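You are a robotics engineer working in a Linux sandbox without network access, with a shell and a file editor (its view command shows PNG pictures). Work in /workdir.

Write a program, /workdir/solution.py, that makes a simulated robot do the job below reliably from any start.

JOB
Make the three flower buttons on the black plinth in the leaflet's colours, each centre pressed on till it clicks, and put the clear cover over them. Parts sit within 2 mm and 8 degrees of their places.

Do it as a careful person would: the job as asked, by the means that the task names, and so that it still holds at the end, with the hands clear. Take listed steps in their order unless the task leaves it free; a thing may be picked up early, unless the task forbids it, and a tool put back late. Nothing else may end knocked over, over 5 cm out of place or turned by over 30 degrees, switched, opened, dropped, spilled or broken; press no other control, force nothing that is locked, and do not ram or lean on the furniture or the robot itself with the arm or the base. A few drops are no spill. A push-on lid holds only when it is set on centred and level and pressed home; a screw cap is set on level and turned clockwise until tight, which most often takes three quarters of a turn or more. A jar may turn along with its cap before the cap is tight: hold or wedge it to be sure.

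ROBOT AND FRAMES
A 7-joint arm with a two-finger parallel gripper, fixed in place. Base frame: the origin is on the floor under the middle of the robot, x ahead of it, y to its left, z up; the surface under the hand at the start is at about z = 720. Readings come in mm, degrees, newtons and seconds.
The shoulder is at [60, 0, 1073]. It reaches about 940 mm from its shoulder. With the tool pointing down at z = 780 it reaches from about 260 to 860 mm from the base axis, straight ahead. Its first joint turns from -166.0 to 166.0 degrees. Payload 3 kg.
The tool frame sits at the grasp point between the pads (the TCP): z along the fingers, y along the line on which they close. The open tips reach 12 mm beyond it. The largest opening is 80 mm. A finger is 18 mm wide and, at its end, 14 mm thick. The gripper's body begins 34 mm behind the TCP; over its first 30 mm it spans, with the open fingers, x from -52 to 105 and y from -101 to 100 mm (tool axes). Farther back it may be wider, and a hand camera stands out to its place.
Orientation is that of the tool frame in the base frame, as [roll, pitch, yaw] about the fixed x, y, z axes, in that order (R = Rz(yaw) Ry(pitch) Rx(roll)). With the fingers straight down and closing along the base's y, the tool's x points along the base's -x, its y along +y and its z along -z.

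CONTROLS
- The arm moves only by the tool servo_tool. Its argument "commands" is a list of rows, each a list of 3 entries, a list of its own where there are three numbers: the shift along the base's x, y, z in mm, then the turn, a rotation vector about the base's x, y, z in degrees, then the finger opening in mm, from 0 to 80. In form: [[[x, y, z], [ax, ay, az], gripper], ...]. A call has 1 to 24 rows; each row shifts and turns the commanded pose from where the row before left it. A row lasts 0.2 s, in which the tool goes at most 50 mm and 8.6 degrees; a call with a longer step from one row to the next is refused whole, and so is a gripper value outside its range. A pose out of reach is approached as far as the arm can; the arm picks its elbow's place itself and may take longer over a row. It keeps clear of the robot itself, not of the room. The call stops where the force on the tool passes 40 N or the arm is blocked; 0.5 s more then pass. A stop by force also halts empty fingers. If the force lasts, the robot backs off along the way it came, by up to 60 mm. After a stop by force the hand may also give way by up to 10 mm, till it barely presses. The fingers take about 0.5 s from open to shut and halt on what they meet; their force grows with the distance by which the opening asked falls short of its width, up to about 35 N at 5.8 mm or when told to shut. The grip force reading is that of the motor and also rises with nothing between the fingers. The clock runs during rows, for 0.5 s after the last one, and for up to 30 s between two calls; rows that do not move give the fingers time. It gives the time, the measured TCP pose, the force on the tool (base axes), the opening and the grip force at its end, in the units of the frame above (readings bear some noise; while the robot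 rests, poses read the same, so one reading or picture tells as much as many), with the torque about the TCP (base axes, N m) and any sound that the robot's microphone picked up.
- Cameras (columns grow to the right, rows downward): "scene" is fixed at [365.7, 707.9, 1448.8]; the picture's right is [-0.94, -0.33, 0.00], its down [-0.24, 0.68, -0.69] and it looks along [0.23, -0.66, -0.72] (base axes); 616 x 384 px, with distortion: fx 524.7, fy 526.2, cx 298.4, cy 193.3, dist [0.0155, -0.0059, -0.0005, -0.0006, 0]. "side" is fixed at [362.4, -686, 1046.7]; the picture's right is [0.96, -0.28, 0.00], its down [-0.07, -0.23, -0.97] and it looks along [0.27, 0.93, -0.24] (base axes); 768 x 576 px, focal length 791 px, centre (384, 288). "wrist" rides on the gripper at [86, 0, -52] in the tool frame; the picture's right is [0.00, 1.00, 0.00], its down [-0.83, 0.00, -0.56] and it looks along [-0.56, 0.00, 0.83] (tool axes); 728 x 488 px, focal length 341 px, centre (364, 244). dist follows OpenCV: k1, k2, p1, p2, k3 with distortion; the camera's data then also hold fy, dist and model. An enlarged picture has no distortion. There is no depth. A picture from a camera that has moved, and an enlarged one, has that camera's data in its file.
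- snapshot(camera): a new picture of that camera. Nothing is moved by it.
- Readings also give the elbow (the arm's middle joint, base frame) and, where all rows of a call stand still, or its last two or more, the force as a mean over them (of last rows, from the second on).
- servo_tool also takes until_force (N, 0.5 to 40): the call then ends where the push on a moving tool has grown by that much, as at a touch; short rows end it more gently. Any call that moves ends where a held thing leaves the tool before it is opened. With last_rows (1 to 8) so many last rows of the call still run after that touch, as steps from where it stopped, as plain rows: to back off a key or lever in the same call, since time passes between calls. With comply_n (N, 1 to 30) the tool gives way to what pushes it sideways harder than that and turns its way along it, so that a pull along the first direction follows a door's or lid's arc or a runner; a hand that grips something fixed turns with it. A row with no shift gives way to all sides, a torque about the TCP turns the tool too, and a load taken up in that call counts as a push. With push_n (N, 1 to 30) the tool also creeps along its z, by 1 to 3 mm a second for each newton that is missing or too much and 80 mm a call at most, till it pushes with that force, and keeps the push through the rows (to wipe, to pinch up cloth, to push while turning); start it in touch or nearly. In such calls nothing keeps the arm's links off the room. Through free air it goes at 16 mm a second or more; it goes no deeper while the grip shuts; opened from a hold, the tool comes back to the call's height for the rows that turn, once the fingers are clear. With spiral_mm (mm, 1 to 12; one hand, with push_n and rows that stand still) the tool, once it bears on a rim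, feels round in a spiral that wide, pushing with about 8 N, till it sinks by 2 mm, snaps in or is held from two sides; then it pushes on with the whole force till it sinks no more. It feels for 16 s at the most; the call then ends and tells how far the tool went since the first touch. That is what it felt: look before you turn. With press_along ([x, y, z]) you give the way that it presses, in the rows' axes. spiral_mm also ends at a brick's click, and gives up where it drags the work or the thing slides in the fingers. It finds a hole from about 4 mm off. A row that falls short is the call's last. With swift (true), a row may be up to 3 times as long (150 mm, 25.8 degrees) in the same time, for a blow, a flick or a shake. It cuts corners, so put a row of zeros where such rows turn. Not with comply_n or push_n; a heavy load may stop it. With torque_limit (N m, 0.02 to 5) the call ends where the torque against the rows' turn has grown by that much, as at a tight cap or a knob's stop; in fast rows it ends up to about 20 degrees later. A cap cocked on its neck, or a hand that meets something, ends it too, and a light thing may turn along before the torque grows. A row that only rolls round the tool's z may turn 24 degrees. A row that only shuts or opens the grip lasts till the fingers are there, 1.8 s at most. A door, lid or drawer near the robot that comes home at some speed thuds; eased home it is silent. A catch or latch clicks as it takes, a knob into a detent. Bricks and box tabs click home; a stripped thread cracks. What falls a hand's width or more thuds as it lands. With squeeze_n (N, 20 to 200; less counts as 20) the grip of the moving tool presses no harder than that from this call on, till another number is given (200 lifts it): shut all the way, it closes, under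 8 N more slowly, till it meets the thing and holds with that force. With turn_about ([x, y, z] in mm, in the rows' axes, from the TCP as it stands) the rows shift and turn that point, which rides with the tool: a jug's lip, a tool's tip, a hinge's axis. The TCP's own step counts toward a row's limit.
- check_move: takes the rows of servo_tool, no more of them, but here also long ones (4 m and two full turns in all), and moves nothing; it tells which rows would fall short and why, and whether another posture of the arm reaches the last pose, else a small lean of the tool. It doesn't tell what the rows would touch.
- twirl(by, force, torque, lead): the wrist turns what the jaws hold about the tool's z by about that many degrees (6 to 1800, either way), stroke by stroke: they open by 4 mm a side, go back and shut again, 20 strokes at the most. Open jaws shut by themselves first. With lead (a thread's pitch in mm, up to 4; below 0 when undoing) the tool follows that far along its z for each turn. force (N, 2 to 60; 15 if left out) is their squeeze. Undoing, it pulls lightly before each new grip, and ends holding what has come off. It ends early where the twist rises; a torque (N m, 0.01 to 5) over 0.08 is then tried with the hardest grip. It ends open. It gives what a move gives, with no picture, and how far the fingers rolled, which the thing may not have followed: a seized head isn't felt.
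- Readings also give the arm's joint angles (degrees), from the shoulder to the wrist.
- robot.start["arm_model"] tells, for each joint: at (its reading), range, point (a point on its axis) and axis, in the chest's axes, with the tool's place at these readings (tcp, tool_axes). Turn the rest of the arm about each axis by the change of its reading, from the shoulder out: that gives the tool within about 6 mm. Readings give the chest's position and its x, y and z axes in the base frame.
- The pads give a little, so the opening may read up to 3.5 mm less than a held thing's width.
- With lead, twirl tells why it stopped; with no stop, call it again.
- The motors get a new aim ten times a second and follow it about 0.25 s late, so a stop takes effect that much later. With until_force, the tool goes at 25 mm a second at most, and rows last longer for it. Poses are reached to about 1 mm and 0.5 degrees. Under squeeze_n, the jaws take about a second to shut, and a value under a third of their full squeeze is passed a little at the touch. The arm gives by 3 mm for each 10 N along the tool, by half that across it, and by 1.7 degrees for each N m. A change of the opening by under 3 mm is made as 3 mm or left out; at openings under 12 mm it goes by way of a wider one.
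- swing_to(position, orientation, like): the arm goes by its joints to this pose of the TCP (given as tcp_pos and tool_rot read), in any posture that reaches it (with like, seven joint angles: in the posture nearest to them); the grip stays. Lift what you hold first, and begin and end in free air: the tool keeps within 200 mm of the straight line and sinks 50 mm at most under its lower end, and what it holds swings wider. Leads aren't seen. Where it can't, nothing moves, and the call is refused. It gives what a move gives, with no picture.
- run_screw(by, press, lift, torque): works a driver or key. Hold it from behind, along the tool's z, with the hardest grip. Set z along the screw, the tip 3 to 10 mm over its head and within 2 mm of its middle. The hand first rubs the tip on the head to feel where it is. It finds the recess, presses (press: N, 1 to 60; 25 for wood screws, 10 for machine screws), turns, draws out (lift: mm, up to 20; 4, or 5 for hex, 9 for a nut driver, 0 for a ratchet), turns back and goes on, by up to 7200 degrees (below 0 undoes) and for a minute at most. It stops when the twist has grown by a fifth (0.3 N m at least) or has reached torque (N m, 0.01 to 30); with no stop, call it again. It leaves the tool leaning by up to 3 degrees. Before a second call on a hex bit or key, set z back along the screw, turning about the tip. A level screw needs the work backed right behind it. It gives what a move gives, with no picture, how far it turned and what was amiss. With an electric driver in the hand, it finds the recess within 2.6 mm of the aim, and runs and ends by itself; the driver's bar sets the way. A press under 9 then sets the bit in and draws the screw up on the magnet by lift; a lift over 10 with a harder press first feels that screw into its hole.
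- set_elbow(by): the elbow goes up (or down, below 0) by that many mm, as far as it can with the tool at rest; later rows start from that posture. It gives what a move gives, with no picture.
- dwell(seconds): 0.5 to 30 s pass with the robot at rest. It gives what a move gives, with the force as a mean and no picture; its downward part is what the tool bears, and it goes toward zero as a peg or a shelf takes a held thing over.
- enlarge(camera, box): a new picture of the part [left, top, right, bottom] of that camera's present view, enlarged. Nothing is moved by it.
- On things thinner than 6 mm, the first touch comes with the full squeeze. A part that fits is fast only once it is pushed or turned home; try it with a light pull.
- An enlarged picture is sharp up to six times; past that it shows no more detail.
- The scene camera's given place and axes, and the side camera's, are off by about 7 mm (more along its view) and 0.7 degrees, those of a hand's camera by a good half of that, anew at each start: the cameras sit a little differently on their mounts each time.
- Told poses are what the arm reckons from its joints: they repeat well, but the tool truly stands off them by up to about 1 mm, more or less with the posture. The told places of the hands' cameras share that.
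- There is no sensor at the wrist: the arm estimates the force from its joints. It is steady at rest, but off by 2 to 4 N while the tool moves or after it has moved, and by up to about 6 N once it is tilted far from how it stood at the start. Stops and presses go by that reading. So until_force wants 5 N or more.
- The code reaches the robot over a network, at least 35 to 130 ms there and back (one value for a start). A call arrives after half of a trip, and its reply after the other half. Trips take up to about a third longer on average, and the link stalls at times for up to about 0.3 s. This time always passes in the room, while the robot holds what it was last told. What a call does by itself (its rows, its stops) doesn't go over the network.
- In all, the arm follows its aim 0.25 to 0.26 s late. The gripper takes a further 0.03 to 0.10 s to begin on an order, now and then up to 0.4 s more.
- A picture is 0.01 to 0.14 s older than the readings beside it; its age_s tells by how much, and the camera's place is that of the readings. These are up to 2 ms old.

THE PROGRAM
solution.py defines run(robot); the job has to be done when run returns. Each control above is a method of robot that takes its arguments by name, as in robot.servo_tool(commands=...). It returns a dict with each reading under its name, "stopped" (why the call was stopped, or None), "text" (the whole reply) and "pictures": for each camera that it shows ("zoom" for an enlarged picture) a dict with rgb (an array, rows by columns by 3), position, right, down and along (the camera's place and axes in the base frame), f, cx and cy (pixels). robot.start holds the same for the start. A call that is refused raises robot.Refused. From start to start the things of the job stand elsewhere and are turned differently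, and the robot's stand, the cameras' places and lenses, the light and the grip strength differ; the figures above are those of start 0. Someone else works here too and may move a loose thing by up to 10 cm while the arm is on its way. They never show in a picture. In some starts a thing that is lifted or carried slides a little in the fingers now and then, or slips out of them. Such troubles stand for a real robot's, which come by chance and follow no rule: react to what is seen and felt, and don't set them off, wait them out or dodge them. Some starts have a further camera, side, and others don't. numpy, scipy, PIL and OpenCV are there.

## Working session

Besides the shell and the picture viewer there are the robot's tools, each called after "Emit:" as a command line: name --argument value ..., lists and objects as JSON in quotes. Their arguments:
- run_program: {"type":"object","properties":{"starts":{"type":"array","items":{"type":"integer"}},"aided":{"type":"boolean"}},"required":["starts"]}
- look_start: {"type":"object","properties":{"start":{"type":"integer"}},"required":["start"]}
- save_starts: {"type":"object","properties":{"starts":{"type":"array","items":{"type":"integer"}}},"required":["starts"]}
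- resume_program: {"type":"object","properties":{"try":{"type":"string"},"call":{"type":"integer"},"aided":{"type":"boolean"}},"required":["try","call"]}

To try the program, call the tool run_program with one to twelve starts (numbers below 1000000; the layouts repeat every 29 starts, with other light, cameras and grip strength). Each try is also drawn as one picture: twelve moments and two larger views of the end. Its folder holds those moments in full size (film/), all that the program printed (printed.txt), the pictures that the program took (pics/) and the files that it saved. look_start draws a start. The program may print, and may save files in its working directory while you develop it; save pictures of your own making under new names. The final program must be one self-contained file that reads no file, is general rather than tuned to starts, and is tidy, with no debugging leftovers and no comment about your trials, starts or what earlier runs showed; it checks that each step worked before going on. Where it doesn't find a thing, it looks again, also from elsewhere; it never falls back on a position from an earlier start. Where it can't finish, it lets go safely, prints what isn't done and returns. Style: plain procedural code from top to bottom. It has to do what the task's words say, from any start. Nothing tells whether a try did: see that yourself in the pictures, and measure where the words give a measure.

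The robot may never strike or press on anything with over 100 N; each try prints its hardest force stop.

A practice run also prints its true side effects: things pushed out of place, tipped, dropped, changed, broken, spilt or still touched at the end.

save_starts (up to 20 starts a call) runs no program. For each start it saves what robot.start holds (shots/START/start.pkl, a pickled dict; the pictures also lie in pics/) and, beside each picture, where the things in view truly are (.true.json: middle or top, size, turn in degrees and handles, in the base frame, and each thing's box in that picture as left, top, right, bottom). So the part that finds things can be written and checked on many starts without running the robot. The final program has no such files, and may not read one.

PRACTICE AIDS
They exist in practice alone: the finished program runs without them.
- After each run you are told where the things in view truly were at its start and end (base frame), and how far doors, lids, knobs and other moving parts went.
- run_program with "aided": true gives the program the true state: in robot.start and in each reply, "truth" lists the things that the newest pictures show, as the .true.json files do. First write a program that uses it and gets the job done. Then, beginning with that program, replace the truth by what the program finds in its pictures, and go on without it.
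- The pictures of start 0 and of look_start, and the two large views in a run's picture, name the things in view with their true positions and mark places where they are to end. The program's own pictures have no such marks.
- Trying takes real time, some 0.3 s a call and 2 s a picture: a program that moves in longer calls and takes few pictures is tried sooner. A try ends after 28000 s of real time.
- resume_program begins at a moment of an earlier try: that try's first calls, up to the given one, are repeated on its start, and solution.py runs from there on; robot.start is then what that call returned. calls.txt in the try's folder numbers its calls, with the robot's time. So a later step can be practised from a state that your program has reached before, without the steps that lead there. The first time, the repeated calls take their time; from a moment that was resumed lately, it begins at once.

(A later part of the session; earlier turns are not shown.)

Emit:
run_program --starts '[61,70,71,73,74,80]' --aided true

```text
start 61: the program ran to its end; ended at 479 s after 367 calls; force stops 0; side effects: none; picture: runs/044_start61/film.png
truly, at the start (base frame, mm): sample plinth middle [698.0, 102.0, 733.0], turned -91.0 degrees; button back middle [697.0, -130.0, 730.0], turned 171.0 degrees; large orange petal ring middle [715.0, 322.0, 742.0], turned -87.0 degrees; small white petal ring middle [794.0, 257.0, 742.0], turned -56.0 degrees; button back middle [595.0, 30.0, 730.0], turned -75.0 degrees; large pink petal ring middle [790.0, 326.0, 742.0], turned -70.0 degrees; small yellow petal ring middle [645.0, 248.0, 742.0], turned -39.0 degrees; button back middle [591.0, -21.0, 730.0], turned -40.0 degrees; large green petal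 ring middle [641.0, 318.0, 742.0], turned -53.0 degrees; small red petal ring middle [720.0, 253.0, 742.0], turned -22.0 degrees; clear cover middle [806.0, 85.0, 737.0], turned -95.0 degrees; button centre middle [474.0, 92.0, 725.0], turned 80.0 degrees; button centre middle [550.0, 34.0, 725.0], turned 68.0 degrees; button centre middle [694.0, -112.0, 725.0], turned -66.0 degrees; peg board middle [717.0, 289.0, 733.0], turned -87.0 degrees
truly, at the end (base frame, mm): sample plinth middle [663.0, 96.0, 733.0], turned -91.0 degrees; button back middle [662.0, 41.0, 751.0], turned -97.0 degrees; large orange petal ring middle [664.0, 150.0, 751.0], turned -91.0 degrees; small white petal ring middle [664.0, 151.0, 754.0], turned -55.0 degrees; button back middle [664.0, 151.0, 751.0], turned -75.0 degrees; large pink petal ring middle [664.0, 96.0, 751.0], turned -19.0 degrees; small yellow petal ring middle [664.0, 96.0, 754.0], turned 17.0 degrees; button back middle [663.0, 96.0, 751.0], turned -31.0 degrees; large green petal ring middle [662.0, 40.0, 751.0], turned -17.0 degrees; small red petal ring middle [662.0, 41.0, 754.0], turned 19.0 degrees; clear cover middle [662.0, 95.0, 757.0], turned -91.0 degrees; button centre middle [662.0, 41.0, 761.0], turned 77.0 degrees; button centre middle [663.0, 96.0, 761.0], turned 67.0 degrees; button centre middle [664.0, 151.0, 761.0], turned 10.0 degrees; parts rail middle [715.0, -45.0, 729.0], turned 0.0 degrees; green sieve middle [630.0, -207.0, 734.0], turned -81.0 degrees

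start 70: the program ran to its end; ended at 579 s after 462 calls; force stops 0; side effects: none; picture: runs/044_start70/film.png
truly, at the start (base frame, mm): sample plinth middle [652.0, 124.0, 733.0], turned -86.0 degrees; button back middle [527.0, -23.0, 730.0], turned -112.0 degrees; large orange petal ring middle [653.0, 389.0, 742.0], turned -91.0 degrees; small white petal ring middle [728.0, 318.0, 742.0], turned -60.0 degrees; button back middle [798.0, -12.0, 730.0], turned 161.0 degrees; large pink petal ring middle [729.0, 388.0, 742.0], turned -74.0 degrees; small yellow petal ring middle [578.0, 320.0, 742.0], turned -43.0 degrees; button back middle [576.0, 101.0, 730.0], turned 71.0 degrees; large green petal ring middle [579.0, 390.0, 742.0], turned -57.0 degrees; small red petal ring middle [653.0, 320.0, 742.0], turned -26.0 degrees; clear cover middle [765.0, 112.0, 737.0], turned -97.0 degrees; button centre middle [736.0, -98.0, 725.0], turned 137.0 degrees; button centre middle [497.0, 122.0, 725.0], turned -173.0 degrees; button centre middle [506.0, 18.0, 725.0], turned -169.0 degrees
truly, at the end (base frame, mm): sample plinth middle [652.0, 124.0, 733.0], turned -86.0 degrees; button back middle [648.0, 178.0, 751.0], turned -97.0 degrees; large orange petal ring middle [648.0, 177.0, 751.0], turned -86.0 degrees; small white petal ring middle [649.0, 179.0, 754.0], turned 22.0 degrees; button back middle [656.0, 69.0, 751.0], turned 162.0 degrees; large pink petal ring middle [654.0, 123.0, 751.0], turned -15.0 degrees; small yellow petal ring middle [653.0, 124.0, 754.0], turned 21.0 degrees; button back middle [652.0, 124.0, 751.0], turned 65.0 degrees; large green petal ring middle [657.0, 69.0, 751.0], turned -14.0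 degrees; small red petal ring middle [657.0, 70.0, 754.0], turned 22.0 degrees; clear cover middle [653.0, 123.0, 757.0], turned -86.0 degrees; button centre middle [656.0, 69.0, 761.0], turned -139.0 degrees; button centre middle [652.0, 124.0, 761.0], turned -177.0 degrees; button centre middle [648.0, 178.0, 761.0], turned -141.0 degrees; parts rail middle [665.0, -45.0, 729.0], turned 0.0 degrees; green sieve middle [580.0, -207.0, 734.0], turned -81.0 degrees

start 71: the program ran to its end; ended at 443 s after 344 calls; force stops 0; side effects: none; picture: runs/044_start71/film.png
truly, at the start (base frame, mm): sample plinth middle [723.0, 69.0, 733.0], turned -88.0 degrees; button back middle [894.0, -100.0, 730.0], turned -88.0 degrees; large orange petal ring middle [741.0, 333.0, 742.0], turned -89.0 degrees; small white petal ring middle [818.0, 265.0, 742.0], turned -58.0 degrees; button back middle [642.0, 202.0, 730.0], turned 130.0 degrees; large pink petal ring middle [816.0, 334.0, 742.0], turned -72.0 degrees; small yellow petal ring middle [668.0, 263.0, 742.0], turned -41.0 degrees; button back middle [767.0, -167.0, 730.0], turned -138.0 degrees; large green petal ring middle [667.0, 332.0, 742.0], turned -55.0 degrees; small red petal ring middle [743.0, 264.0, 742.0], turned -24.0 degrees; clear cover middle [854.0, 96.0, 737.0], turned -73.0 degrees; button centre middle [852.0, -41.0, 725.0], turned -73.0 degrees; button centre middle [600.0, -154.0, 725.0], turned 48.0 degrees; button centre middle [614.0, -14.0, 725.0], turned -135.0 degrees; peg board middle [742.0, 300.0, 733.0], turned -89.0 degrees
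truly, at the end (base frame, mm): sample plinth middle [723.0, 69.0, 733.0], turned -88.0 degrees; button back middle [725.0, 15.0, 751.0], turned -57.0 degrees; large orange petal ring middle [722.0, 123.0, 751.0], turned -88.0 degrees; small white petal ring middle [723.0, 125.0, 754.0], turned 20.0 degrees; button back middle [721.0, 125.0, 751.0], turned 117.0 degrees; large pink petal ring middle [725.0, 69.0, 751.0], turned -17.0 degrees; small yellow petal ring middle [724.0, 70.0, 754.0], turned 19.0 degrees; button back middle [723.0, 69.0, 751.0], turned -120.0 degrees; large green petal ring middle [723.0, 15.0, 751.0], turned -160.0 degrees; small red petal ring middle [724.0, 14.0, 754.0], turned -124.0 degrees; clear cover middle [723.0, 70.0, 757.0], turned 92.0 degrees; button centre middle [725.0, 15.0, 761.0], turned -119.0 degrees; button centre middle [723.0, 69.0, 761.0], turned 72.0 degrees; button centre middle [721.0, 125.0, 761.0], turned -123.0 degrees; parts rail middle [765.0, -95.0, 729.0], turned 0.0 degrees; green sieve middle [680.0, -257.0, 734.0], turned -81.0 degrees

start 73: the program ran to its end; ended at 481 s after 373 calls; force stops 0; side effects: none; picture: runs/044_start73/film.png
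truly, at the start (base frame, mm): sample plinth middle [709.0, -8.0, 733.0], turned -93.0 degrees; button back middle [840.0, 18.0, 730.0], turned -171.0 degrees; large orange petal ring middle [734.0, 237.0, 742.0], turned -83.0 degrees; small white petal ring middle [818.0, 177.0, 742.0], turned -52.0 degrees; button back middle [809.0, -193.0, 730.0], turned -170.0 degrees; large pink petal ring middle [809.0, 246.0, 742.0], turned -66.0 degrees; small yellow petal ring middle [669.0, 159.0, 742.0], turned -35.0 degrees; button back middle [856.0, -102.0, 730.0], turned 114.0 degrees; large green petal ring middle [661.0, 228.0, 742.0], turned -49.0 degrees; small red petal ring middle [744.0, 169.0, 742.0], turned -18.0 degrees; clear cover middle [540.0, -29.0, 737.0], turned -77.0 degrees; button centre middle [466.0, -102.0, 725.0], turned -65.0 degrees; button centre middle [628.0, -194.0, 725.0], turned -65.0 degrees; button centre middle [549.0, -181.0, 725.0], turned -46.0 degrees; peg board middle [738.0, 205.0, 733.0], turned -83.0 degrees
truly, at the end (base frame, mm): sample plinth middle [709.0, -8.0, 733.0], turned -93.0 degrees; button back middle [713.0, 48.0, 751.0], turned -170.0 degrees; large orange petal ring middle [713.0, 47.0, 751.0], turned -21.0 degrees; small white petal ring middle [713.0, 48.0, 754.0], turned 15.0 degrees; button back middle [705.0, -63.0, 751.0], turned -159.0 degrees; large pink petal ring middle [710.0, -9.0, 751.0], turned -20.0 degrees; small yellow petal ring middle [709.0, -8.0, 754.0], turned 16.0 degrees; button back middle [709.0, -8.0, 751.0], turned 115.0 degrees; large green petal ring middle [706.0, -62.0, 751.0], turned 52.0 degrees; small red petal ring middle [707.0, -63.0, 754.0], turned 16.0 degrees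; clear cover middle [709.0, -9.0, 757.0], turned 87.0 degrees; button centre middle [709.0, -8.0, 761.0], turned -51.0 degrees; button centre middle [713.0, 48.0, 761.0], turned -89.0 degrees; button centre middle [705.0, -63.0, 761.0], turned -37.0 degrees; parts rail middle [715.0, -145.0, 729.0], turned 0.0 degrees; green sieve middle [630.0, -307.0, 734.0], turned -81.0 degrees

start 74: the program ran to its end; ended at 3021 s after 1253 calls; force stops 2, the hardest at 40 N; side effects: none; picture: runs/044_start74/film.png
truly, at the start (base frame, mm): sample plinth middle [676.0, 74.0, 733.0], turned -95.0 degrees; button back middle [825.0, -225.0, 730.0], turned -102.0 degrees; large orange petal ring middle [706.0, 314.0, 742.0], turned -102.0 degrees; small white petal ring middle [765.0, 230.0, 742.0], turned -71.0 degrees; button back middle [648.0, -136.0, 730.0], turned -114.0 degrees; large pink petal ring middle [780.0, 298.0, 742.0], turned -85.0 degrees; small yellow petal ring middle [619.0, 262.0, 742.0], turned -54.0 degrees; button back middle [596.0, 12.0, 730.0], turned 173.0 degrees; large green petal ring middle [634.0, 330.0, 742.0], turned -68.0 degrees; small red petal ring middle [692.0, 246.0, 742.0], turned -37.0 degrees; clear cover middle [798.0, 90.0, 737.0], turned -108.0 degrees; button centre middle [810.0, -152.0, 725.0], turned -136.0 degrees; button centre middle [845.0, -73.0, 725.0], turned -50.0 degrees; button centre middle [650.0, -179.0, 725.0], turned -102.0 degrees; peg board middle [699.0, 282.0, 733.0], turned -102.0 degrees; parts rail middle [715.0, -95.0, 729.0], turned 0.0 degrees
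truly, at the end (base frame, mm): sample plinth middle [676.0, 74.0, 733.0], turned -95.0 degrees; button back middle [671.0, 19.0, 751.0], turned -86.0 degrees; large orange petal ring middle [688.0, 194.0, 735.0], turned 111.0 degrees; small white petal ring middle [687.0, 195.0, 732.0], turned 44.0 degrees; button back middle [676.0, 74.0, 751.0], turned -32.0 degrees; large pink petal ring middle [677.0, 73.0, 751.0], turned -23.0 degrees; small yellow petal ring middle [677.0, 74.0, 754.0], turned 13.0 degrees; button back middle [688.0, 192.0, 735.0], turned -128.0 degrees; large green petal ring middle [672.0, 19.0, 751.0], turned -24.0 degrees; small red petal ring middle [672.0, 20.0, 754.0], turned 12.0 degrees; clear cover middle [798.0, 90.0, 737.0], turned -108.0 degrees; button centre middle [676.0, 74.0, 761.0], turned -111.0 degrees; button centre middle [684.0, 198.0, 727.0], turned 86.0 degrees; button centre middle [671.0, 19.0, 761.0], turned -28.0 degrees; parts rail middle [715.0, -95.0, 729.0], turned 0.0 degrees; green sieve middle [630.0, -257.0, 734.0], turned -81.0 degrees
Not done: button 1: small white ring
Not done: the cover

start 80: the program ran to its end; ended at 514 s after 391 calls; force stops 0; side effects: none; picture: runs/044_start80/film.png
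truly, at the start (base frame, mm): sample plinth middle [705.0, 39.0, 733.0], turned 90.0 degrees; button back middle [563.0, 210.0, 730.0], turned -160.0 degrees; large orange petal ring middle [741.0, 329.0, 742.0], turned -102.0 degrees; small white petal ring middle [801.0, 245.0, 742.0], turned -71.0 degrees; button back middle [610.0, -158.0, 730.0], turned 9.0 degrees; large pink petal ring middle [815.0, 314.0, 742.0], turned -85.0 degrees; small yellow petal ring middle [654.0, 276.0, 742.0], turned -54.0 degrees; button back middle [805.0, -147.0, 730.0], turned -67.0 degrees; large green petal ring middle [668.0, 344.0, 742.0], turned -68.0 degrees; small red petal ring middle [728.0, 261.0, 742.0], turned -37.0 degrees; clear cover middle [798.0, 81.0, 737.0], turned -90.0 degrees; button centre middle [576.0, 12.0, 725.0], turned 48.0 degrees; button centre middle [850.0, -99.0, 725.0], turned -138.0 degrees; button centre middle [550.0, -63.0, 725.0], turned 152.0 degrees; parts rail middle [715.0, -95.0, 729.0], turned 0.0 degrees; green sieve middle [630.0, -257.0, 734.0], turned -81.0 degrees
truly, at the end (base frame, mm): sample plinth middle [705.0, 39.0, 733.0], turned 90.0 degrees; button back middle [705.0, -16.0, 751.0], turned -171.0 degrees; large orange petal ring middle [705.0, -15.0, 751.0], turned 163.0 degrees; small white petal ring middle [705.0, -16.0, 754.0], turned -161.0 degrees; button back middle [705.0, 39.0, 751.0], turned 38.0 degrees; large pink petal ring middle [706.0, 39.0, 751.0], turned 19.0 degrees; small yellow petal ring middle [706.0, 38.0, 754.0], turned -17.0 degrees; button back middle [705.0, 94.0, 751.0], turned -31.0 degrees; large green petal ring middle [706.0, 95.0, 751.0], turned 16.0 degrees; small red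 petal ring middle [705.0, 93.0, 754.0], turned -92.0 degrees; clear cover middle [705.0, 38.0, 757.0], turned -90.0 degrees; button centre middle [705.0, 94.0, 761.0], turned 61.0 degrees; button centre middle [705.0, 39.0, 761.0], turned -128.0 degrees; button centre middle [705.0, -16.0, 761.0], turned 160.0 degrees; parts rail middle [715.0, -95.0, 729.0], turned 0.0 degrees; peg board middle [734.0, 297.0, 733.0], turned -102.0 degrees
```

```bash
cd /workdir/dev && python3 sm.py 044; cat lg.sh; ls /workdir; wc -l p*.py
```

```text
044_start61 L3 done 13 cpu 65 t478 snaps3 OK13 y2 | 45:surv
044_start70 L12 done 13 cpu 64 t579 snaps3 OK13 y1 | 137:ins-large 294:ins-centre 306:ins-centre 370:place-centre 384:S+
044_start71 L13 done 13 cpu 51 t443 snaps3 OK13 y1 | 306:draw 310:pick-cover
044_start73 L15 done 13 cpu 68 t481 snaps4 OK13 y1 | 23:pick-back 26:INSP-back 40:surv 292:pop
044_start74 L16 done 11 cpu 1023 t3020 snaps3 BAD large orange(-65,2,-16 y10 t140) small white(-66,-0,-22 y31 t140) back(-64,2,-16 y0 t140) +2 | 159:SLIP 159:ins-small 162:place-small 189:S- 203:surv 205:INSP-small 232:S- 246:surv 248:INSP-small 275:S- 289:surv 291:INSP-small 304:S+ 309:pick-small 323:S+ 327:DRAG 341:S+ 347:pick-small 361:S+ 365:STOP 366:DRAG 380:S+ 386:STOP 397:ins-small
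044_start80 L22 done 13 cpu 53 t513 snaps3 OK13 y2 | 149:ins-large 158:ins-large 167:STOP 185:ins-small 202:ins-small 215:STOP
#!/bin/bash
# lg.sh run from to [width]
awk -v a=$2 -v b=$3 '{c=substr($1,2)+0} c>=a && c<=b' /workdir/runs/$1/log.txt | sed -e 's/  */ /g' -e 's/, / /g' -e "s/{'until_force': 6.0}/UF/" -e 's/: the force on the tool changed by as much as was asked.*//' -e 's/agree //' -e 's/servo /s/' | cut -c1-${4:-170}
__pycache__
dev
dev_old1
dev_old2
dev_old3
pics
runs
shots
solution.py
start0
  167 p1_geom.py
  437 p2_vision.py
  238 p3_motion.py
  370 p4_find.py
  612 p5_job.py
 1824 total
```

```bash
cd /workdir/dev && cat p5_job.py
```

```text
# ---------------------------------------------------------------- looking closely

LEAST_AGREEMENT = {"back": 0.55, "large": 0.5, "small": 0.5, "centre": 0.3, "cover": 0.45, "seats": 0.33}
LEAST_SHADING = {"large": 0.016, "small": 0.007}
OTHER_SIDES = (0.0, 60.0, -50.0, 120.0)


def guesses_for(kind, pose):
    """The ways in which a thing at about this pose may rest."""
    place = shift(*pose[:3, 3])
    if kind in PETALS:
        return [place @ turn(z=yaw) for yaw in range(0, 72, 6)]
    if kind == "back":
        return [place] + [place @ turn(z=way) @ turn(y=TIPPED) for way in range(0, 360, 20)]
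    return [place, place @ shift(z=10.0) @ turn(x=180.0)] if kind == "centre" else [pose @ turn(z=yaw) for yaw in range(-3, 4)]


def looks_right(views, thing, pose):
    """Whether each view shows the thing's outline at about this pose, and its colour."""
    kind = thing["kind"]
    scores = [best_fit([view], kind, [pose], 1.0, ONE_VIEW)[0] for view in views]
    return min(scores, default=0.0) > LEAST_AGREEMENT[kind] and colour_of(views, kind, pose, 1.3) == thing["colour"]


def inspect(thing):
    """Look at the thing from above and fit it there: the views, or none if it is not in its place."""
    kind, pose = thing["kind"], thing["pose"]
    turned = OTHER_SIDES[misses_at(kind, pose) % len(OTHER_SIDES)]
    travel(viewpoint(pose[:3, 3], 130.0 if kind == "cover" else 85.0, 50.0, turned), 80.0)
    views = look_at(kind, pose, 16.0)
    pose = best_fit(views, kind, guesses_for(kind, pose), 12.0 if kind == "centre" else 7.0, RESTING)[1]
    slack = (3.0, 3.0, 1.0, 8.0, 8.0, 8.0) if tilt_of(pose) > 10.0 else RESTING
    pose = fit(views, kind, pose, slack, (0.8, 0.5, 0.4))
    if not looks_right(views, thing, pose):
        return []
    thing.update(pose=pose, slack=slack)
    return views


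def views_round(place, size, height, ahead):
    """Views of a square about the place, from three sides."""
    views = []
    for turned in (-60.0, 40.0, 140.0):
        travel(viewpoint(place, height, ahead, turned), 80.0)
        views += look(box_points(place - [size, size, 12.0], place + [size, size, 12.0], 1000.0), 0.0)
    return views


def face_down(views, thing, pose):
    """Whether a fallen ring shows its flat underside in place of its rounded top. Each turning over lowers the bar."""
    kind = thing["kind"]
    shading = rim_shading(views, kind, pose) if kind in PETALS else None
    return shading is not None and shading < LEAST_SHADING[kind] * 0.7 ** state["turned"].count((kind, thing["colour"]))


def search(thing):
    """Look round the thing's last place for it, however it may lie: close views of it, or none."""
    kind, colour, place = thing["kind"], thing["colour"], np.r_[thing["pose"][:2, 3], TABLE + 22.0]
    size, heights, tried = abs(corners_of(kind)).max(), TABLE + np.arange(0.0, 50.0, 3.0) + 30.0 * (kind == "cover"), []
    known = [other["pose"] for other in state["things"] if other["kind"] == kind and other is not thing and not other["fallen"]]
    for _, rough, _ in fallen_poses(views_round(place, 90.0 + size, 170.0 + size, -25.0), kind, colour, place, 90.0, heights, 6):
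        if len(tried) < 3 and all(apart(rough, other) > 12.0 for other in tried + known * (kind not in PETALS)):
            tried.append(rough)
            views = views_round(rough[:3, 3], size + 14.0, 65.0 + size, 20.0)
            for _, pose, slack in fallen_poses(views, kind, colour, rough[:3, 3], 14.0, rough[2, 3] + np.arange(-12.0, 12.1, 1.0), 2)[:1]:
                if looks_right(views, thing, pose):
                    thing.update(pose=pose @ turn(x=180.0 * face_down(views, thing, pose)), slack=slack, fallen=True)
                    return views
    return []


def locate(kind, colour):
    """Find a loose part of this kind, surveying the table anew where need be: the thing and close views of it."""
    corners = [state["middle"] + [x, y, 0] for x in (-90, 90) for y in (-90, 90)]
    rim = [state["middle"] + 260.0 * direction(angle) for angle in range(0, 360, 40)]
    for attempt in range(6):
        thing = next((thing for thing in state["things"] if (thing["kind"], thing["colour"]) == (kind, colour)), None)
        if thing:
            views = [] if thing["fallen"] else inspect(thing)
            views = views or (search(thing) if thing["fallen"] or attempt else [])
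            if views:
                return thing, views
            state["misses"].append((kind, thing["pose"]))
        survey()
    for place in corners + [place for place in rim if 330.0 < np.hypot(*place[:2]) < 930.0]:
        thing = {"kind": kind, "colour": colour, "pose": shift(*place), "fallen": True}
        views = search(thing)
        if views:
            state["things"].insert(0, thing)
            return thing, views
    return None, []


def stand_plinth(pose):
    """Note where the plinth stands. One slanting view tells height from distance poorly, so its height is the mean of all."""
    state["plinth"] = shift(*pose[:2, 3], np.mean(state["heights"])) @ turn(z=bearing(pose[:3, 0]))
    state["plinth checked"] = True


def check_plinth():
    """Make sure of the plinth's place and, by its label and the parts on it, of which way round it stands."""
    for _ in range(5):
        if state["plinth checked"]:
            return True
        pose, views = state["plinth"], []
        for side in (-1, 1):
            spot = apply(pose, [0, side * 105.0, 0])
            travel(viewpoint(spot, 100.0, 86.0, bearing(-side * pose[:3, 1]) - bearing(spot)), 80.0)
            views += look_at("plinth", pose, 10.0)
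        pose = best_fit(views, "plinth", guesses_for("plinth", pose) + guesses_for("plinth", pose @ turn(z=180.0)), 6.0, SQUARE)[1]
        sureness = label_side(views, pose) + agreement(views, "seats", pose) - agreement(views, "seats", pose @ turn(z=180.0))
        pose = pose @ turn(z=180.0 * (sureness < 0))
        if abs(sureness) > 0.04 and min((agreement([view], "seats", pose) for view in views), default=0.0) > LEAST_AGREEMENT["seats"]:
            stand_plinth(pose)
        else:
            state["misses"].append(("plinth", state["plinth"]))
            survey()
    return state["plinth checked"]


def turned_from(goal, pose):
    """By how much a ring is turned against its proper pose."""
    return wrapped(bearing(pose[:3, 0]) - bearing(goal[:3, 0]), 72.0)


def seated_fit(views, kind, goal):
    """The fit of a part that lies near its proper pose, a ring turned any way: (agreement, pose)."""
    turns = range(-36, 36, 6) if kind in PETALS else [0]
    return best_fit(views, kind, [goal @ turn(z=yaw) for yaw in turns], 5.0, (1.0, 1.0, 0.3, 3.0, 3.0, 5.0))


def see_plinth():
    """Look at the plinth, which is easily pushed, from where the hand is: whether it is still there. If not, survey anew."""
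    views = look_at("plinth", state["plinth"], 4.0)
    rings = {seat: seated_fit(views, "large", proper_pose("large", seat)) for kind, seat in state["built"] if kind == "back"}
    state["turns"] = {seat: turned_from(state["plinth"], pose) for seat, (score, pose) in rings.items() if score > LEAST_AGREEMENT["large"]}
    guesses = [state["plinth"] @ turn(z=yaw) for yaw in (-3.0, -1.5, 0.0, 1.5, 3.0)]
    pose = best_fit(views, "plinth", guesses, 5.0, (3.0, 3.0, 3.0, 0.02, 0.02, 1.0))[1]
    if agreement(views, "seats", pose) < LEAST_AGREEMENT["seats"]:
        state["plinth checked"] = False
        survey()
        return False
    state["heights"].append(np.clip(pose[2, 3], TABLE + PLINTH_TOP - 2.5, TABLE + PLINTH_TOP + 2.5))
    stand_plinth(fit(views, "plinth", at_height(pose, np.mean(state["heights"])), (3.0, 3.0, 0.01, 0.02, 0.02, 1.0)))
    return True


# ---------------------------------------------------------------- picking up

# Per kind: the width between the pads, how much wider they come in, and the fingertips' level in the part's frame.
GRIPS = {"back": (7.0, 8.0, 1.3), "large": (39.7, 10.0, -3.5), "small": (28.3, 10.0, -2.6),
         "centre": (15.0, 7.0, 1.0), "cover": (57.0, 13.0, -10.0)}
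HOVER = 32.0


def lowest_tip(tool, width):
    return apply(tool, [(x, y * width / 2, TIP) for x in (-9.0, 9.0) for y in (-1, 1)])[:, 2].min()


def pitched(heading, pitch, place=(0.0, 0.0, 0.0)):
    """A tool pose that leans about the line on which the fingers close; above 0 the hand camera goes up."""
    return tool_pose(place, heading, pitch * direction(heading + 90.0))


def grasp_pose(thing, heading, pitch, aside):
    """The tool with its pads about the part's axis and its lowest fingertip at the proper level; the angles are in the part's frame."""
    kind = thing["kind"]
    width, _, level = GRIPS[kind]
    # With a leaning tool, the low centre is only reached by the pads' lower corner.
    aside += {"cover": 12.0, "centre": np.sign(pitch) * np.clip(0.14 * (abs(pitch) - 12.0), 0.0, 3.0)}.get(kind, 0.0)
    local = pitched(heading, pitch) @ shift(aside, 0, -8.0)
    if kind in PETALS:
        offset, radius = PETALS[kind]
        level -= 3.0 * np.sin(np.radians(abs(pitch)))
        local = local @ shift(y=np.sign(np.cos(np.radians(5 * bearing(local[:3, 1])))) * (offset + radius - width / 2))
    return thing["pose"] @ shift(z=level - lowest_tip(local, width)) @ local


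def clutter_cost(tool, opening, thing):
    """A cost for low parts of the hand over anything but bare table."""
    cost, weights = 0.0, (30.0, 30.0) if thing["fallen"] else (8.0, 12.0 * (thing["kind"] in ("back", "centre")))
    for points, weight in zip((BODY_POINTS, finger_points(opening)), weights):
        points = apply(tool, points)
        low = np.clip((TABLE + 36.0 - points[:, 2]) / 15.0, 0.0, 1.0) * (np.hypot(*(points - thing["pose"][:3, 3])[:, :2].T) > 18.0)
        over = low * on_map(state["clutter"], points)
        cost += weight * (0.5 * over.max() + over.sum() / (low.sum() + 1.0))
    return cost


def best_option(options, opening):
    """Of options (cost, tool pose, thing, plan) the plan that, all told, suits the hand best; None if it reaches none."""
    ranked = []
    for cost, tool, thing, plan in options:
        heading = tool_angles(tool)[0]
        blocked = sum(apart(tool, other) < 25.0 and abs(wrapped(heading - tool_angles(other)[0], 180.0)) < 20.0 for other in state["blocked"])
        ranked.append((cost + awkwardness(tool) + 8.0 * blocked, tool, thing, plan))
    least, best = np.inf, None
    for cost, tool, thing, plan in sorted(ranked, key=lambda option: option[0]):
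        if cost < least and leaflet_gap(tool) > 5.0:
            gap = clearance(tool, opening, thing["pose"])
            cost += 2.0 * max(5.0 - gap, 0.0) + 30.0 * (gap < 0.5) + clutter_cost(tool, opening, thing)
            if cost < least and (tilt_of(tool) < 32.0 or reachable(*poses_between(state["tool"], tool, 150.0, 40.0))):
                least, best = cost, plan
    return best


def plan_grasp(thing):
    """The best heading, pitch and shift aside to take the thing with, or None."""
    kind, options = thing["kind"], []
    headings = (0.0, 180.0) if kind == "cover" else np.arange(18.0, 360.0, 36.0) if kind in PETALS else np.arange(0.0, 360.0, 7.5)
    pitches = (0.0,) if kind == "cover" else np.arange(-35.0, 36.0, 5.0)
    for plan in product(headings, pitches, (0.0, -4.0, 4.0) if thing["fallen"] and kind not in PETALS else (0.0,)):
        tool = grasp_pose(thing, *plan)
        options.append((abs(plan[1]) / 3.0 + abs(plan[2]) + 15.0 * abs(tool[2, 1]), tool, thing, plan))
    return best_option(options, sum(GRIPS[kind][:2]))


def draw_nearer(thing):
    """Slide the cover toward the robot with the fingertips on its top, till the hand has room to take it."""
    pose = thing["pose"]
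    inward = -np.sign(pose[:3, 1] @ pose[:3, 3]) * unit(pose[:3, 1] * [1, 1, 0])
    distance = 8.0 + next((d for d in range(5, 80, 5) if plan_grasp({**thing, "pose": shift(*d * inward) @ pose})), 80.0)
    options = []
    for heading, sign in ((bearing(-inward), -1.0), (bearing(inward), 1.0)):
        for pitch in np.arange(0.0, 26.0, 5.0):
            tool = pitched(heading, sign * pitch)
            tool = shift(*pose[:3, 3] - [0, 0, lowest_tip(tool, 80.0)] - apply(tool, [0, 0, TIP]) * [1, 1, 0]) @ tool
            options.append((awkwardness(tool) + pitch / 5.0 + 2.0 * max(10.0 - clearance(tool, 80.0, pose), 0.0), tool))
    cost, tool = min(options, key=lambda option: option[0])
    if np.isfinite(cost) and travel(shift(z=HOVER) @ tool, 80.0):
        if agreement(look_at("cover", pose), "cover", pose) > 0.15 and move(shift(z=5.0) @ tool, step=10.0) and lower(shift(z=-5.0) @ tool, 1.0) > 1.0:
            move(shift(*distance * inward) @ state["tool"], step=3.0, push_n=8.0, press_along=[0.0, 0.0, -1.0])
            thing["pose"] = shift(*distance * inward) @ pose
        rise(HOVER)


def let_go():
    state["load"] = NO_LOAD
    set_grip(state["width"] + 7.0)


def grasp(thing, views, aim, width):
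    """Shut the fingers on the thing, in the tool pose that aim gives for it: its pose in the tool frame, or None."""
    kind, closing = thing["kind"], aim(thing)[:3, 1]
    above = shift(*HOVER * unit([0, 0, 1.0] - closing[2] * closing))
    if not travel(above @ aim(thing), width + GRIPS[kind][1]):
        state["blocked"].append(aim(thing))
        return None
    close_views = look_at(kind, thing["pose"])
    score, pose = best_fit(close_views, kind, [thing["pose"]], 2.0, np.minimum(thing["slack"], 1.0))
    if score < 0.6 * LEAST_AGREEMENT[kind]:
        return None
    thing["pose"] = fit(views[-2:] + close_views, kind, pose, thing["slack"], (0.8, 0.5, 0.4), thing["pose"])
    tool, state["width"] = aim(thing), width
    settle(above @ tool, 0.5)
    # A ring that lies flat is taken with the fingertips on what it lies on.
    if lower(tool, 5.0) > (-GRIPS[kind][2] - 0.3 if kind in PETALS else 1.5):
        state["blocked"].append(tool)
        thing["cramped"] = thing["fallen"] and kind != "cover" and thing["pose"][2, 3] < TABLE + PLINTH_TOP
        move(above @ tool, step=15.0)
        return None
    set_grip(0.0)
    if not width - 4.0 < state["opening"] < width + 3.5:
        thing["fallen"] = True
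        let_go()
        move(above @ tool, step=15.0)
        return None
    held = inverse(tool) @ thing["pose"]
    held[0:3:2, 3] = (inverse(state["tool"]) @ thing["pose"])[0:3:2, 3]
    state["load"] = apply(held, corners_of(kind))
    state["things"] = [other for other in state["things"] if other is not thing]
    return held


def pick(thing, views, floor=-np.inf):
    """Take hold of the part as it is to be set, with the fingertips over a floor: its pose in the tool frame, or None."""
    plan, width = plan_grasp(thing), GRIPS[thing["kind"]][0]

    def aim(thing):
        tool = grasp_pose(thing, *plan)
        return shift(z=max(floor - lowest_tip(tool, width), 0.0)) @ tool

    if plan is None and thing["kind"] == "cover":
        draw_nearer(thing)
    return plan and grasp(thing, views, aim, width)


def leave(thing, pose):
    """Open the hand and go up, and remember that the part lies somehow near this pose, or near where it was lost."""
< truncated lines 290-319 >
...op = points[points[:, 2] > points[:, 2].max() - 1.5].mean(0)
    for way in direction(np.arange(0.0, 360.0, 15.0)):
        cost = sum(crowding(thing["pose"][:3, 3] + distance * way, 30.0) for distance in (10.0, 25.0, 40.0, 55.0))
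        for heading, ahead in product(range(0, 360, 15), (0.0, 5.0)):
            tool = tool_pose(top + [0, 0, TIP] + ahead * way, heading)
            options.append((cost + ahead / 2 + 0.1 * max(40.0 - spare_reach(shift(*45.0 * way) @ tool), 0.0), tool, thing, (tool, way)))
    tool, way = best_option(options, 0.0) or (None, None)
    if tool is not None and travel(shift(z=HOVER) @ tool, 0.0):
        if -4.5 < lower(shift(z=-6.0) @ tool, 3.0) - 6.0 < 2.5:
            move(shift(*45.0 * way) @ state["tool"], step=3.0, push_n=6.0, press_along=[0.0, 0.0, -1.0])
        else:
            state["blocked"].append(tool)
        rise(HOVER)


def span_of(thing, heading):
    """The part's width for fingers with this heading, and the middle between the two places where they meet it."""
    kind = thing["kind"]
    profile = CENTRE_PROFILE if kind == "centre" else DISC_PROFILE + SHANK_PROFILE + POST_PROFILE
    points = apply(thing["pose"], ring_outline(np.array([0, 0, 1000.0]), kind)[:, :3] if kind in PETALS else revolved(profile))
    across = points @ direction(heading + 90.0)
    return np.ptp(across), (points[across < across.min() + 0.2].mean(0) + points[across > across.max() - 0.2].mean(0)) / 2


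def rim_grasp_pose(thing, heading, pitch):
    """The tool with its pads' lower corner across the part's rim and the fingertips just over what it lies on."""
    (width, middle), floor = span_of(thing, heading), apply(thing["pose"], corners_of(thing["kind"]))[:, 2].min()
    inset = min(middle[2] - floor + 0.5, 6.0)
    tool = pitched(heading, pitch, middle) @ shift((9.0 - inset) * np.clip(pitch / 40.0, -1.0, 1.0), 0, inset - TIP)
    return shift(z=max(min(floor + 1.5, middle[2] - 2.0) - lowest_tip(tool, width), 0.0)) @ tool


def turn_over(thing, views):
    """Take a part that lies the wrong way up, and put it on bare table turned as far toward upright as the hand can lean."""
    kind, axis, options = thing["kind"], thing["pose"][:3, 2], []
    first = bearing(thing["pose"][:3, 0] if abs(axis[2]) > 0.96 else axis)
    for plan in product(first + np.arange(0.0, 360.0, 36.0 if kind in PETALS else 18.0), PITCHES[:-1]):
        tool = rim_grasp_pose(thing, *plan)
        upward = [(pitched(plan[0], pitch) @ inverse(tool))[2, :3] @ axis for pitch in (PITCHES if kind in PETALS else PITCHES[:-1])]
        slants = np.degrees(np.arccos(np.minimum(upward, 0.75 if kind in PETALS else 0.96)))
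        options.append((slants.min() / (1.5 if kind in PETALS else 4.0), tool, thing, (plan, PITCHES[np.argmin(slants)])))
    plan, pitch = best_option(options, span_of(thing, first)[0] + GRIPS[kind][1]) or (None, None)
    held = plan and grasp(thing, views, lambda thing: rim_grasp_pose(thing, *plan), span_of(thing, plan[0])[0])
    if held is None:
        return
    state["turned"].append((kind, thing["colour"]))
    rise(12.0, 4.0)
    options, hand = [], np.vstack([BODY_POINTS, finger_points(state["width"]), state["load"]])
    for x, y in product(np.arange(-150.0, 151.0, 50.0), repeat=2):
        spot = state["middle"] + [x, y, 0]
        crowded = crowding(spot, 70.0)
        for heading in range(0, 360, 30):
            tool = pitched(heading, pitch, spot)
            tool = shift(z=TABLE + 1.0 - apply(tool, hand)[:, 2].min()) @ tool
            cost = crowded + apart(tool, state["tool"]) / 100.0 + max(60.0 - spare_reach(tool), 0.0) / 10.0
            options.append((cost, tool, {**thing, "pose": tool @ held}, tool @ held))
    pose = best_option(options, state["width"] + 7.0)
    set_down(thing, held, thing["pose"] if pose is None else pose)


# ---------------------------------------------------------------- setting the parts

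# Per kind: how far over its seat it first meets its guide, and the height over the plinth that the fingertips keep there.
ENTRY = {"back": 6.0, "large": 11.0, "small": 8.0, "centre": 5.0, "cover": 6.0}
FLOOR = {"back": 3.5, "large": 0.7, "small": 6.7, "centre": 9.5, "cover": 0.0}
NEAR = 2.5
IN_HAND = {"back": (1.5, 0.5, 1.5, 1.0, 6.0, 1.0), "large": (1.0, 0.5, 1.5, 2.0, 5.0, 2.0), "small": (1.0, 0.5, 1.5, 2.0, 5.0, 2.0),
           "centre": (1.0, 0.3, 0.5, 0.3, 0.5, 0.3), "cover": (2.0, 0.3, 1.0, 0.2, 2.0, 0.2)}


def plan_seat(kind, held, seat):
    """Of the turns in which the part is rightly seated, the one that suits the hand best."""
    costs = {}
    for yaw in range(0, 360, {"large": 72, "small": 72, "cover": 180}.get(kind, 10)):
        goal = proper_pose(kind, seat) @ turn(z=yaw)
        tool = goal @ inverse(held)
        costs[yaw] = awkwardness(tool) + 2.0 * max(6.0 - clearance(tool, GRIPS[kind][0] + 7.0, goal), 0.0)
    return min(costs, key=costs.get)


def see_held(kind, held):
    """Look at the part in the fingers, where it may have slid or swung: its pose in the tool frame, or None if unseen."""
    views = [from_tool(view) for view in look_at(kind, state["tool"] @ held, 10.0)]
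    pitch = bearing(-held[2::-2, 2]) * (kind == "back")
    guesses = [nudged(held, [0, 0, sunk, 0, angle, 0]) for sunk in ((0.0,) if kind == "centre" else (0.0, 3.0, 6.0))
               for angle in {0.0, -pitch / 2, -pitch}]
    score, pose = best_fit(views, "bare centre" if kind == "centre" else kind, guesses, (6.0, 0.6), IN_HAND[kind])
    # The fingers hide a ring's sides, so its distance from the camera is better known from where it was taken.
    if kind in PETALS:
        pose = fit(views, kind, pose, IN_HAND[kind], (0.8, 0.5, 0.4), held)
    return pose if score > 0.33 else None


def see_seat(kind, seat):
    """Look at the plinth and at the seat's post: the part's proper pose, or None if the plinth is gone."""
    if not see_plinth():
        return None
    goal, post = proper_pose(kind, seat), proper_pose("back", seat)
    if kind not in ("back", "cover"):
        score, post = best_fit(look(apply(post, [[0, 0, 8.0]]), 12.0), "post", [post], 2.0, (0.5, 0.5, 0.05, 0.1, 0.1, 0.1))
        if score > 0.45:
            goal[:2, 3] = post[:2, 3]
    return goal


def press_home(seat):
    """Push the centre down till it has clicked and bears firmly: whether it clicked."""
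    for _ in range(10):
        if state["force"][2] > (13.0 if seat in state["clicked"] else 26.0) or not servo([np.array([0, 0, -1.5, 0, 0, 0])]):
            break
    return seat in state["clicked"]


def insert(kind, goal, held, feeling):
    """Lower the part onto its seat, feeling round for it if told to: whether it went on."""
    tool = goal @ inverse(held)
    above = shift(z=ENTRY[kind] + 3.0) @ tool
    bottom = tool[2, 3] + max(goal[2, 3] - SEATED[kind] + FLOOR[kind] - lowest_tip(tool, GRIPS[kind][0]), 0.0)
    if not move(above, step=10.0):
        return False
    settle(above, 0.25)
    short = lower(at_height(tool, bottom)) if holding() else np.inf
    if short > NEAR and holding():
        short = lower(at_height(state["tool"], bottom), 1.0, 12.0)
    if short > max(NEAR, ENTRY[kind] - 3.0) and feeling and holding():
        servo([STILL] * 3, push_n=8.0, spiral_mm=3.0, press_along=[0.0, 0.0, -1.0])
        short = state["tool"][2, 3] - bottom
    return short < NEAR and holding()


def sits_right(kind, seat, goal):
    """Whether the part that was set down is seen to lie in its place, or a centre was heard to snap on and not to come off."""
    if kind == "centre":
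        return seat in state["clicked"]
    score, pose = seated_fit(look_at(kind, goal, 8.0), kind, goal)
    turned = abs(turned_from(goal, pose)) if kind in PETALS else 0.0
    return score > LEAST_AGREEMENT[kind] and apart(goal, pose) < 4.0 and tilt_of(pose) < 6.0 and turned < 5.0


def place(thing, grasped, seat):
    """Lift the part, carry it to its seat and set it there: whether it sits right."""
    kind, held, tries, unseen = thing["kind"], grasped, 0, 0
    rise(12.0, 4.0)
    for _ in range(8):
        if tries > 4 or unseen > 1 or not holding() or not check_plinth():
            break
        spin = turn(z=plan_seat(kind, held, seat))
        hover = shift(z=ENTRY[kind] + (30.0 if kind == "cover" else 20.0)) @ proper_pose(kind, seat) @ spin
        goal = see_seat(kind, seat) if holding() and travel(hover @ inverse(held)) else None
        seen = None if goal is None else see_held(kind, grasped)
        if seen is None:
            unseen += goal is not None
            continue
        held, state["load"] = seen, apply(seen, corners_of(kind))
        home = insert(kind, goal @ spin, held, tries > 1)
        if kind == "centre":
            home = (home or seat in state["clicked"]) and press_home(seat)
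        if home:
            let_go()
            rise(HOVER, 10.0, 2)
            if sits_right(kind, seat, goal):
                return True
            state["things"].insert(0, {**thing, "pose": goal, "fallen": True})
            return False
        tries += 1
        rise(ENTRY[kind] + 10.0, 4.0)
    set_down(thing, held, thing["pose"])
    return False


def on_seat(thing, seat):
    """Whether the part lies on its guide, down at its seat."""
    goal, pose = proper_pose(thing["kind"], seat), thing["pose"]
    along = abs(pose[:3, 0] @ goal[:3, 0]) if thing["kind"] == "cover" else 1.0
    return apart(goal, pose) < 5.0 and abs(pose[2, 3] - goal[2, 3]) < 3.5 and pose[2, 2] > 0.99 and along > 0.995


def press_on(thing, seat):
    """Press a centre that sits loose on its post home with the shut fingertips. One that bears the push at its seat is home already."""
    over = CENTRE_PROFILE[-1][1] + TIP
    tools = [tool_pose(thing["pose"][:3, 3] + [0, 0, over], heading) for heading in range(0, 360, 15)]
    tool = best_option([(0.0, tool, thing, tool) for tool in tools], 0.0)
    if tool is not None and travel(shift(z=HOVER) @ tool, 0.0):
        settle(shift(z=HOVER) @ tool, 0.5)
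        if lower(shift(z=-2.0) @ tool, 3.0) < 4.0:
            press_home(seat)
        if state["force"][2] > 26.0 and state["tool"][2, 3] - over < proper_pose("centre", seat)[2, 3] + 1.0:
            state["clicked"].add(seat)
        rise(HOVER, 10.0)


def finish_on_seat(thing, views, seat):
    """Turn a ring on its post the right way, or press a centre home where it sits: whether the part now sits right."""
    kind = thing["kind"]
    goal = proper_pose(kind, seat)
    if kind in PETALS and abs(turned_from(goal, thing["pose"])) > 4.0:
        held = pick(thing, views, state["plinth"][2, 3] + FLOOR[kind])
        if held is not None:
            pose = state["tool"] @ held
            move(pose @ turn(z=-turned_from(goal, pose)) @ inverse(held))
            leave(thing, pose)
        return False
    if kind == "centre":
        press_on(thing, seat)
        if seat not in state["clicked"]:
            return False
    state["things"] = [other for other in state["things"] if other is not thing]
    return True


# ---------------------------------------------------------------- the job

def begin(robot):
    """Take stock of the robot, learn how its hand camera sits and survey the table."""
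    wrist, scene = (robot.start["pictures"][camera] for camera in ("wrist", "scene"))
    state.clear()
    state.update({"robot": robot, "clicked": set(), "grip": 80.0, "load": NO_LOAD, "mount": np.eye(4), "leaflet": None, "sweeps": 0,
                  "built": [], "things": [], "misses": [], "blocked": [], "turned": [], "turns": {}, "came from": {},
                  "heights": [TABLE + PLINTH_TOP], "plinth checked": False})
    note(robot.start)
    state["camera"] = inverse(state["tool"]) @ told_pose(wrist)
    state["lens"] = {"f": wrist["f"], "middle": np.array([wrist["cx"], wrist["cy"]]), "size": wrist["rgb"].shape[1::-1]}
    along = np.array(scene["along"])
    state["middle"] = scene["position"] + along * (TABLE - scene["position"][2]) / along[2]
    state.update({"corner": np.round(state["middle"][:2]) - MAP // 2, "plinth": shift(*state["middle"] + [0, 0, PLINTH_TOP])})
    unwind(sweep_poses()[0])
    survey(calibrate())


def add_part(kind, colour, seat):
    """Do one step of the leaflet: whether it is done."""
    for _ in range(16):
        thing, views = locate(kind, colour) if check_plinth() else (None, [])
        if thing is None:
            return False
        state["came from"].setdefault((kind, seat), thing["pose"])
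        if on_seat(thing, seat):
            if finish_on_seat(thing, views, seat):
                return True
        elif thing.pop("cramped", False):
            drag_clear(thing)
        elif kind != "cover" and thing["pose"][2, 2] < 0.5:
            turn_over(thing, views)
        else:
            held = pick(thing, views)
            if held is not None and place(thing, held, seat):
                return True
    return False


def uncover():
    """Take the cover off again and put it where it came from."""
    thing = {"kind": "cover", "colour": None, "pose": proper_pose("cover", 1), "fallen": False}
    state["built"].remove(("cover", 1))
    for _ in OTHER_SIDES:
        views = inspect(thing) or search(thing)
        held = pick(thing, views) if views else None
        if held is not None:
            rise(25.0, 4.0)
            set_down(thing, held, state["came from"]["cover", 1])
            return


def flower_right(seat):
    """Check the rings and the centre on a seat. The step of one that no longer sits right is to be done again."""
    travel(viewpoint(proper_pose("back", seat)[:3, 3], 85.0, 50.0), 80.0)
    if not see_plinth():
        return False
    for kind, colour, _ in [step for step in STEPS if step[2] == seat and step[0] not in ("back", "cover")]:
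        if (kind, seat) in state["built"] and not sits_right(kind, seat, proper_pose(kind, seat)):
            state["built"].remove((kind, seat))
            state["things"].insert(0, {"kind": kind, "colour": colour, "pose": proper_pose(kind, seat), "fallen": True})
            return False
    return True


def run(robot):
    begin(robot)
    for _ in range(len(STEPS) + 10):
        if not check_plinth():
            break
        kind, colour, seat = steps_left()[0]
        if not all(flower_right(other) for other in {"centre": [seat], "cover": range(len(SEATS))}.get(kind, [])):
            continue
        if not add_part(kind, colour, seat):
            break
        state["built"].append((kind, seat))
        if kind == "cover":
            if all(flower_right(other) for other in range(len(SEATS))) or not steps_left():
                break
            uncover()
    travel(viewpoint(520.0 * direction(bearing(state["tool"][:3, 3])), TABLE + 220.0, 0.0), 80.0)
    for kind, colour, seat in steps_left():
        print("Not done:", "the cover" if kind == "cover" else f"button {seat + 1}: {kind}" + (f" {colour} ring" if colour else ""))
```

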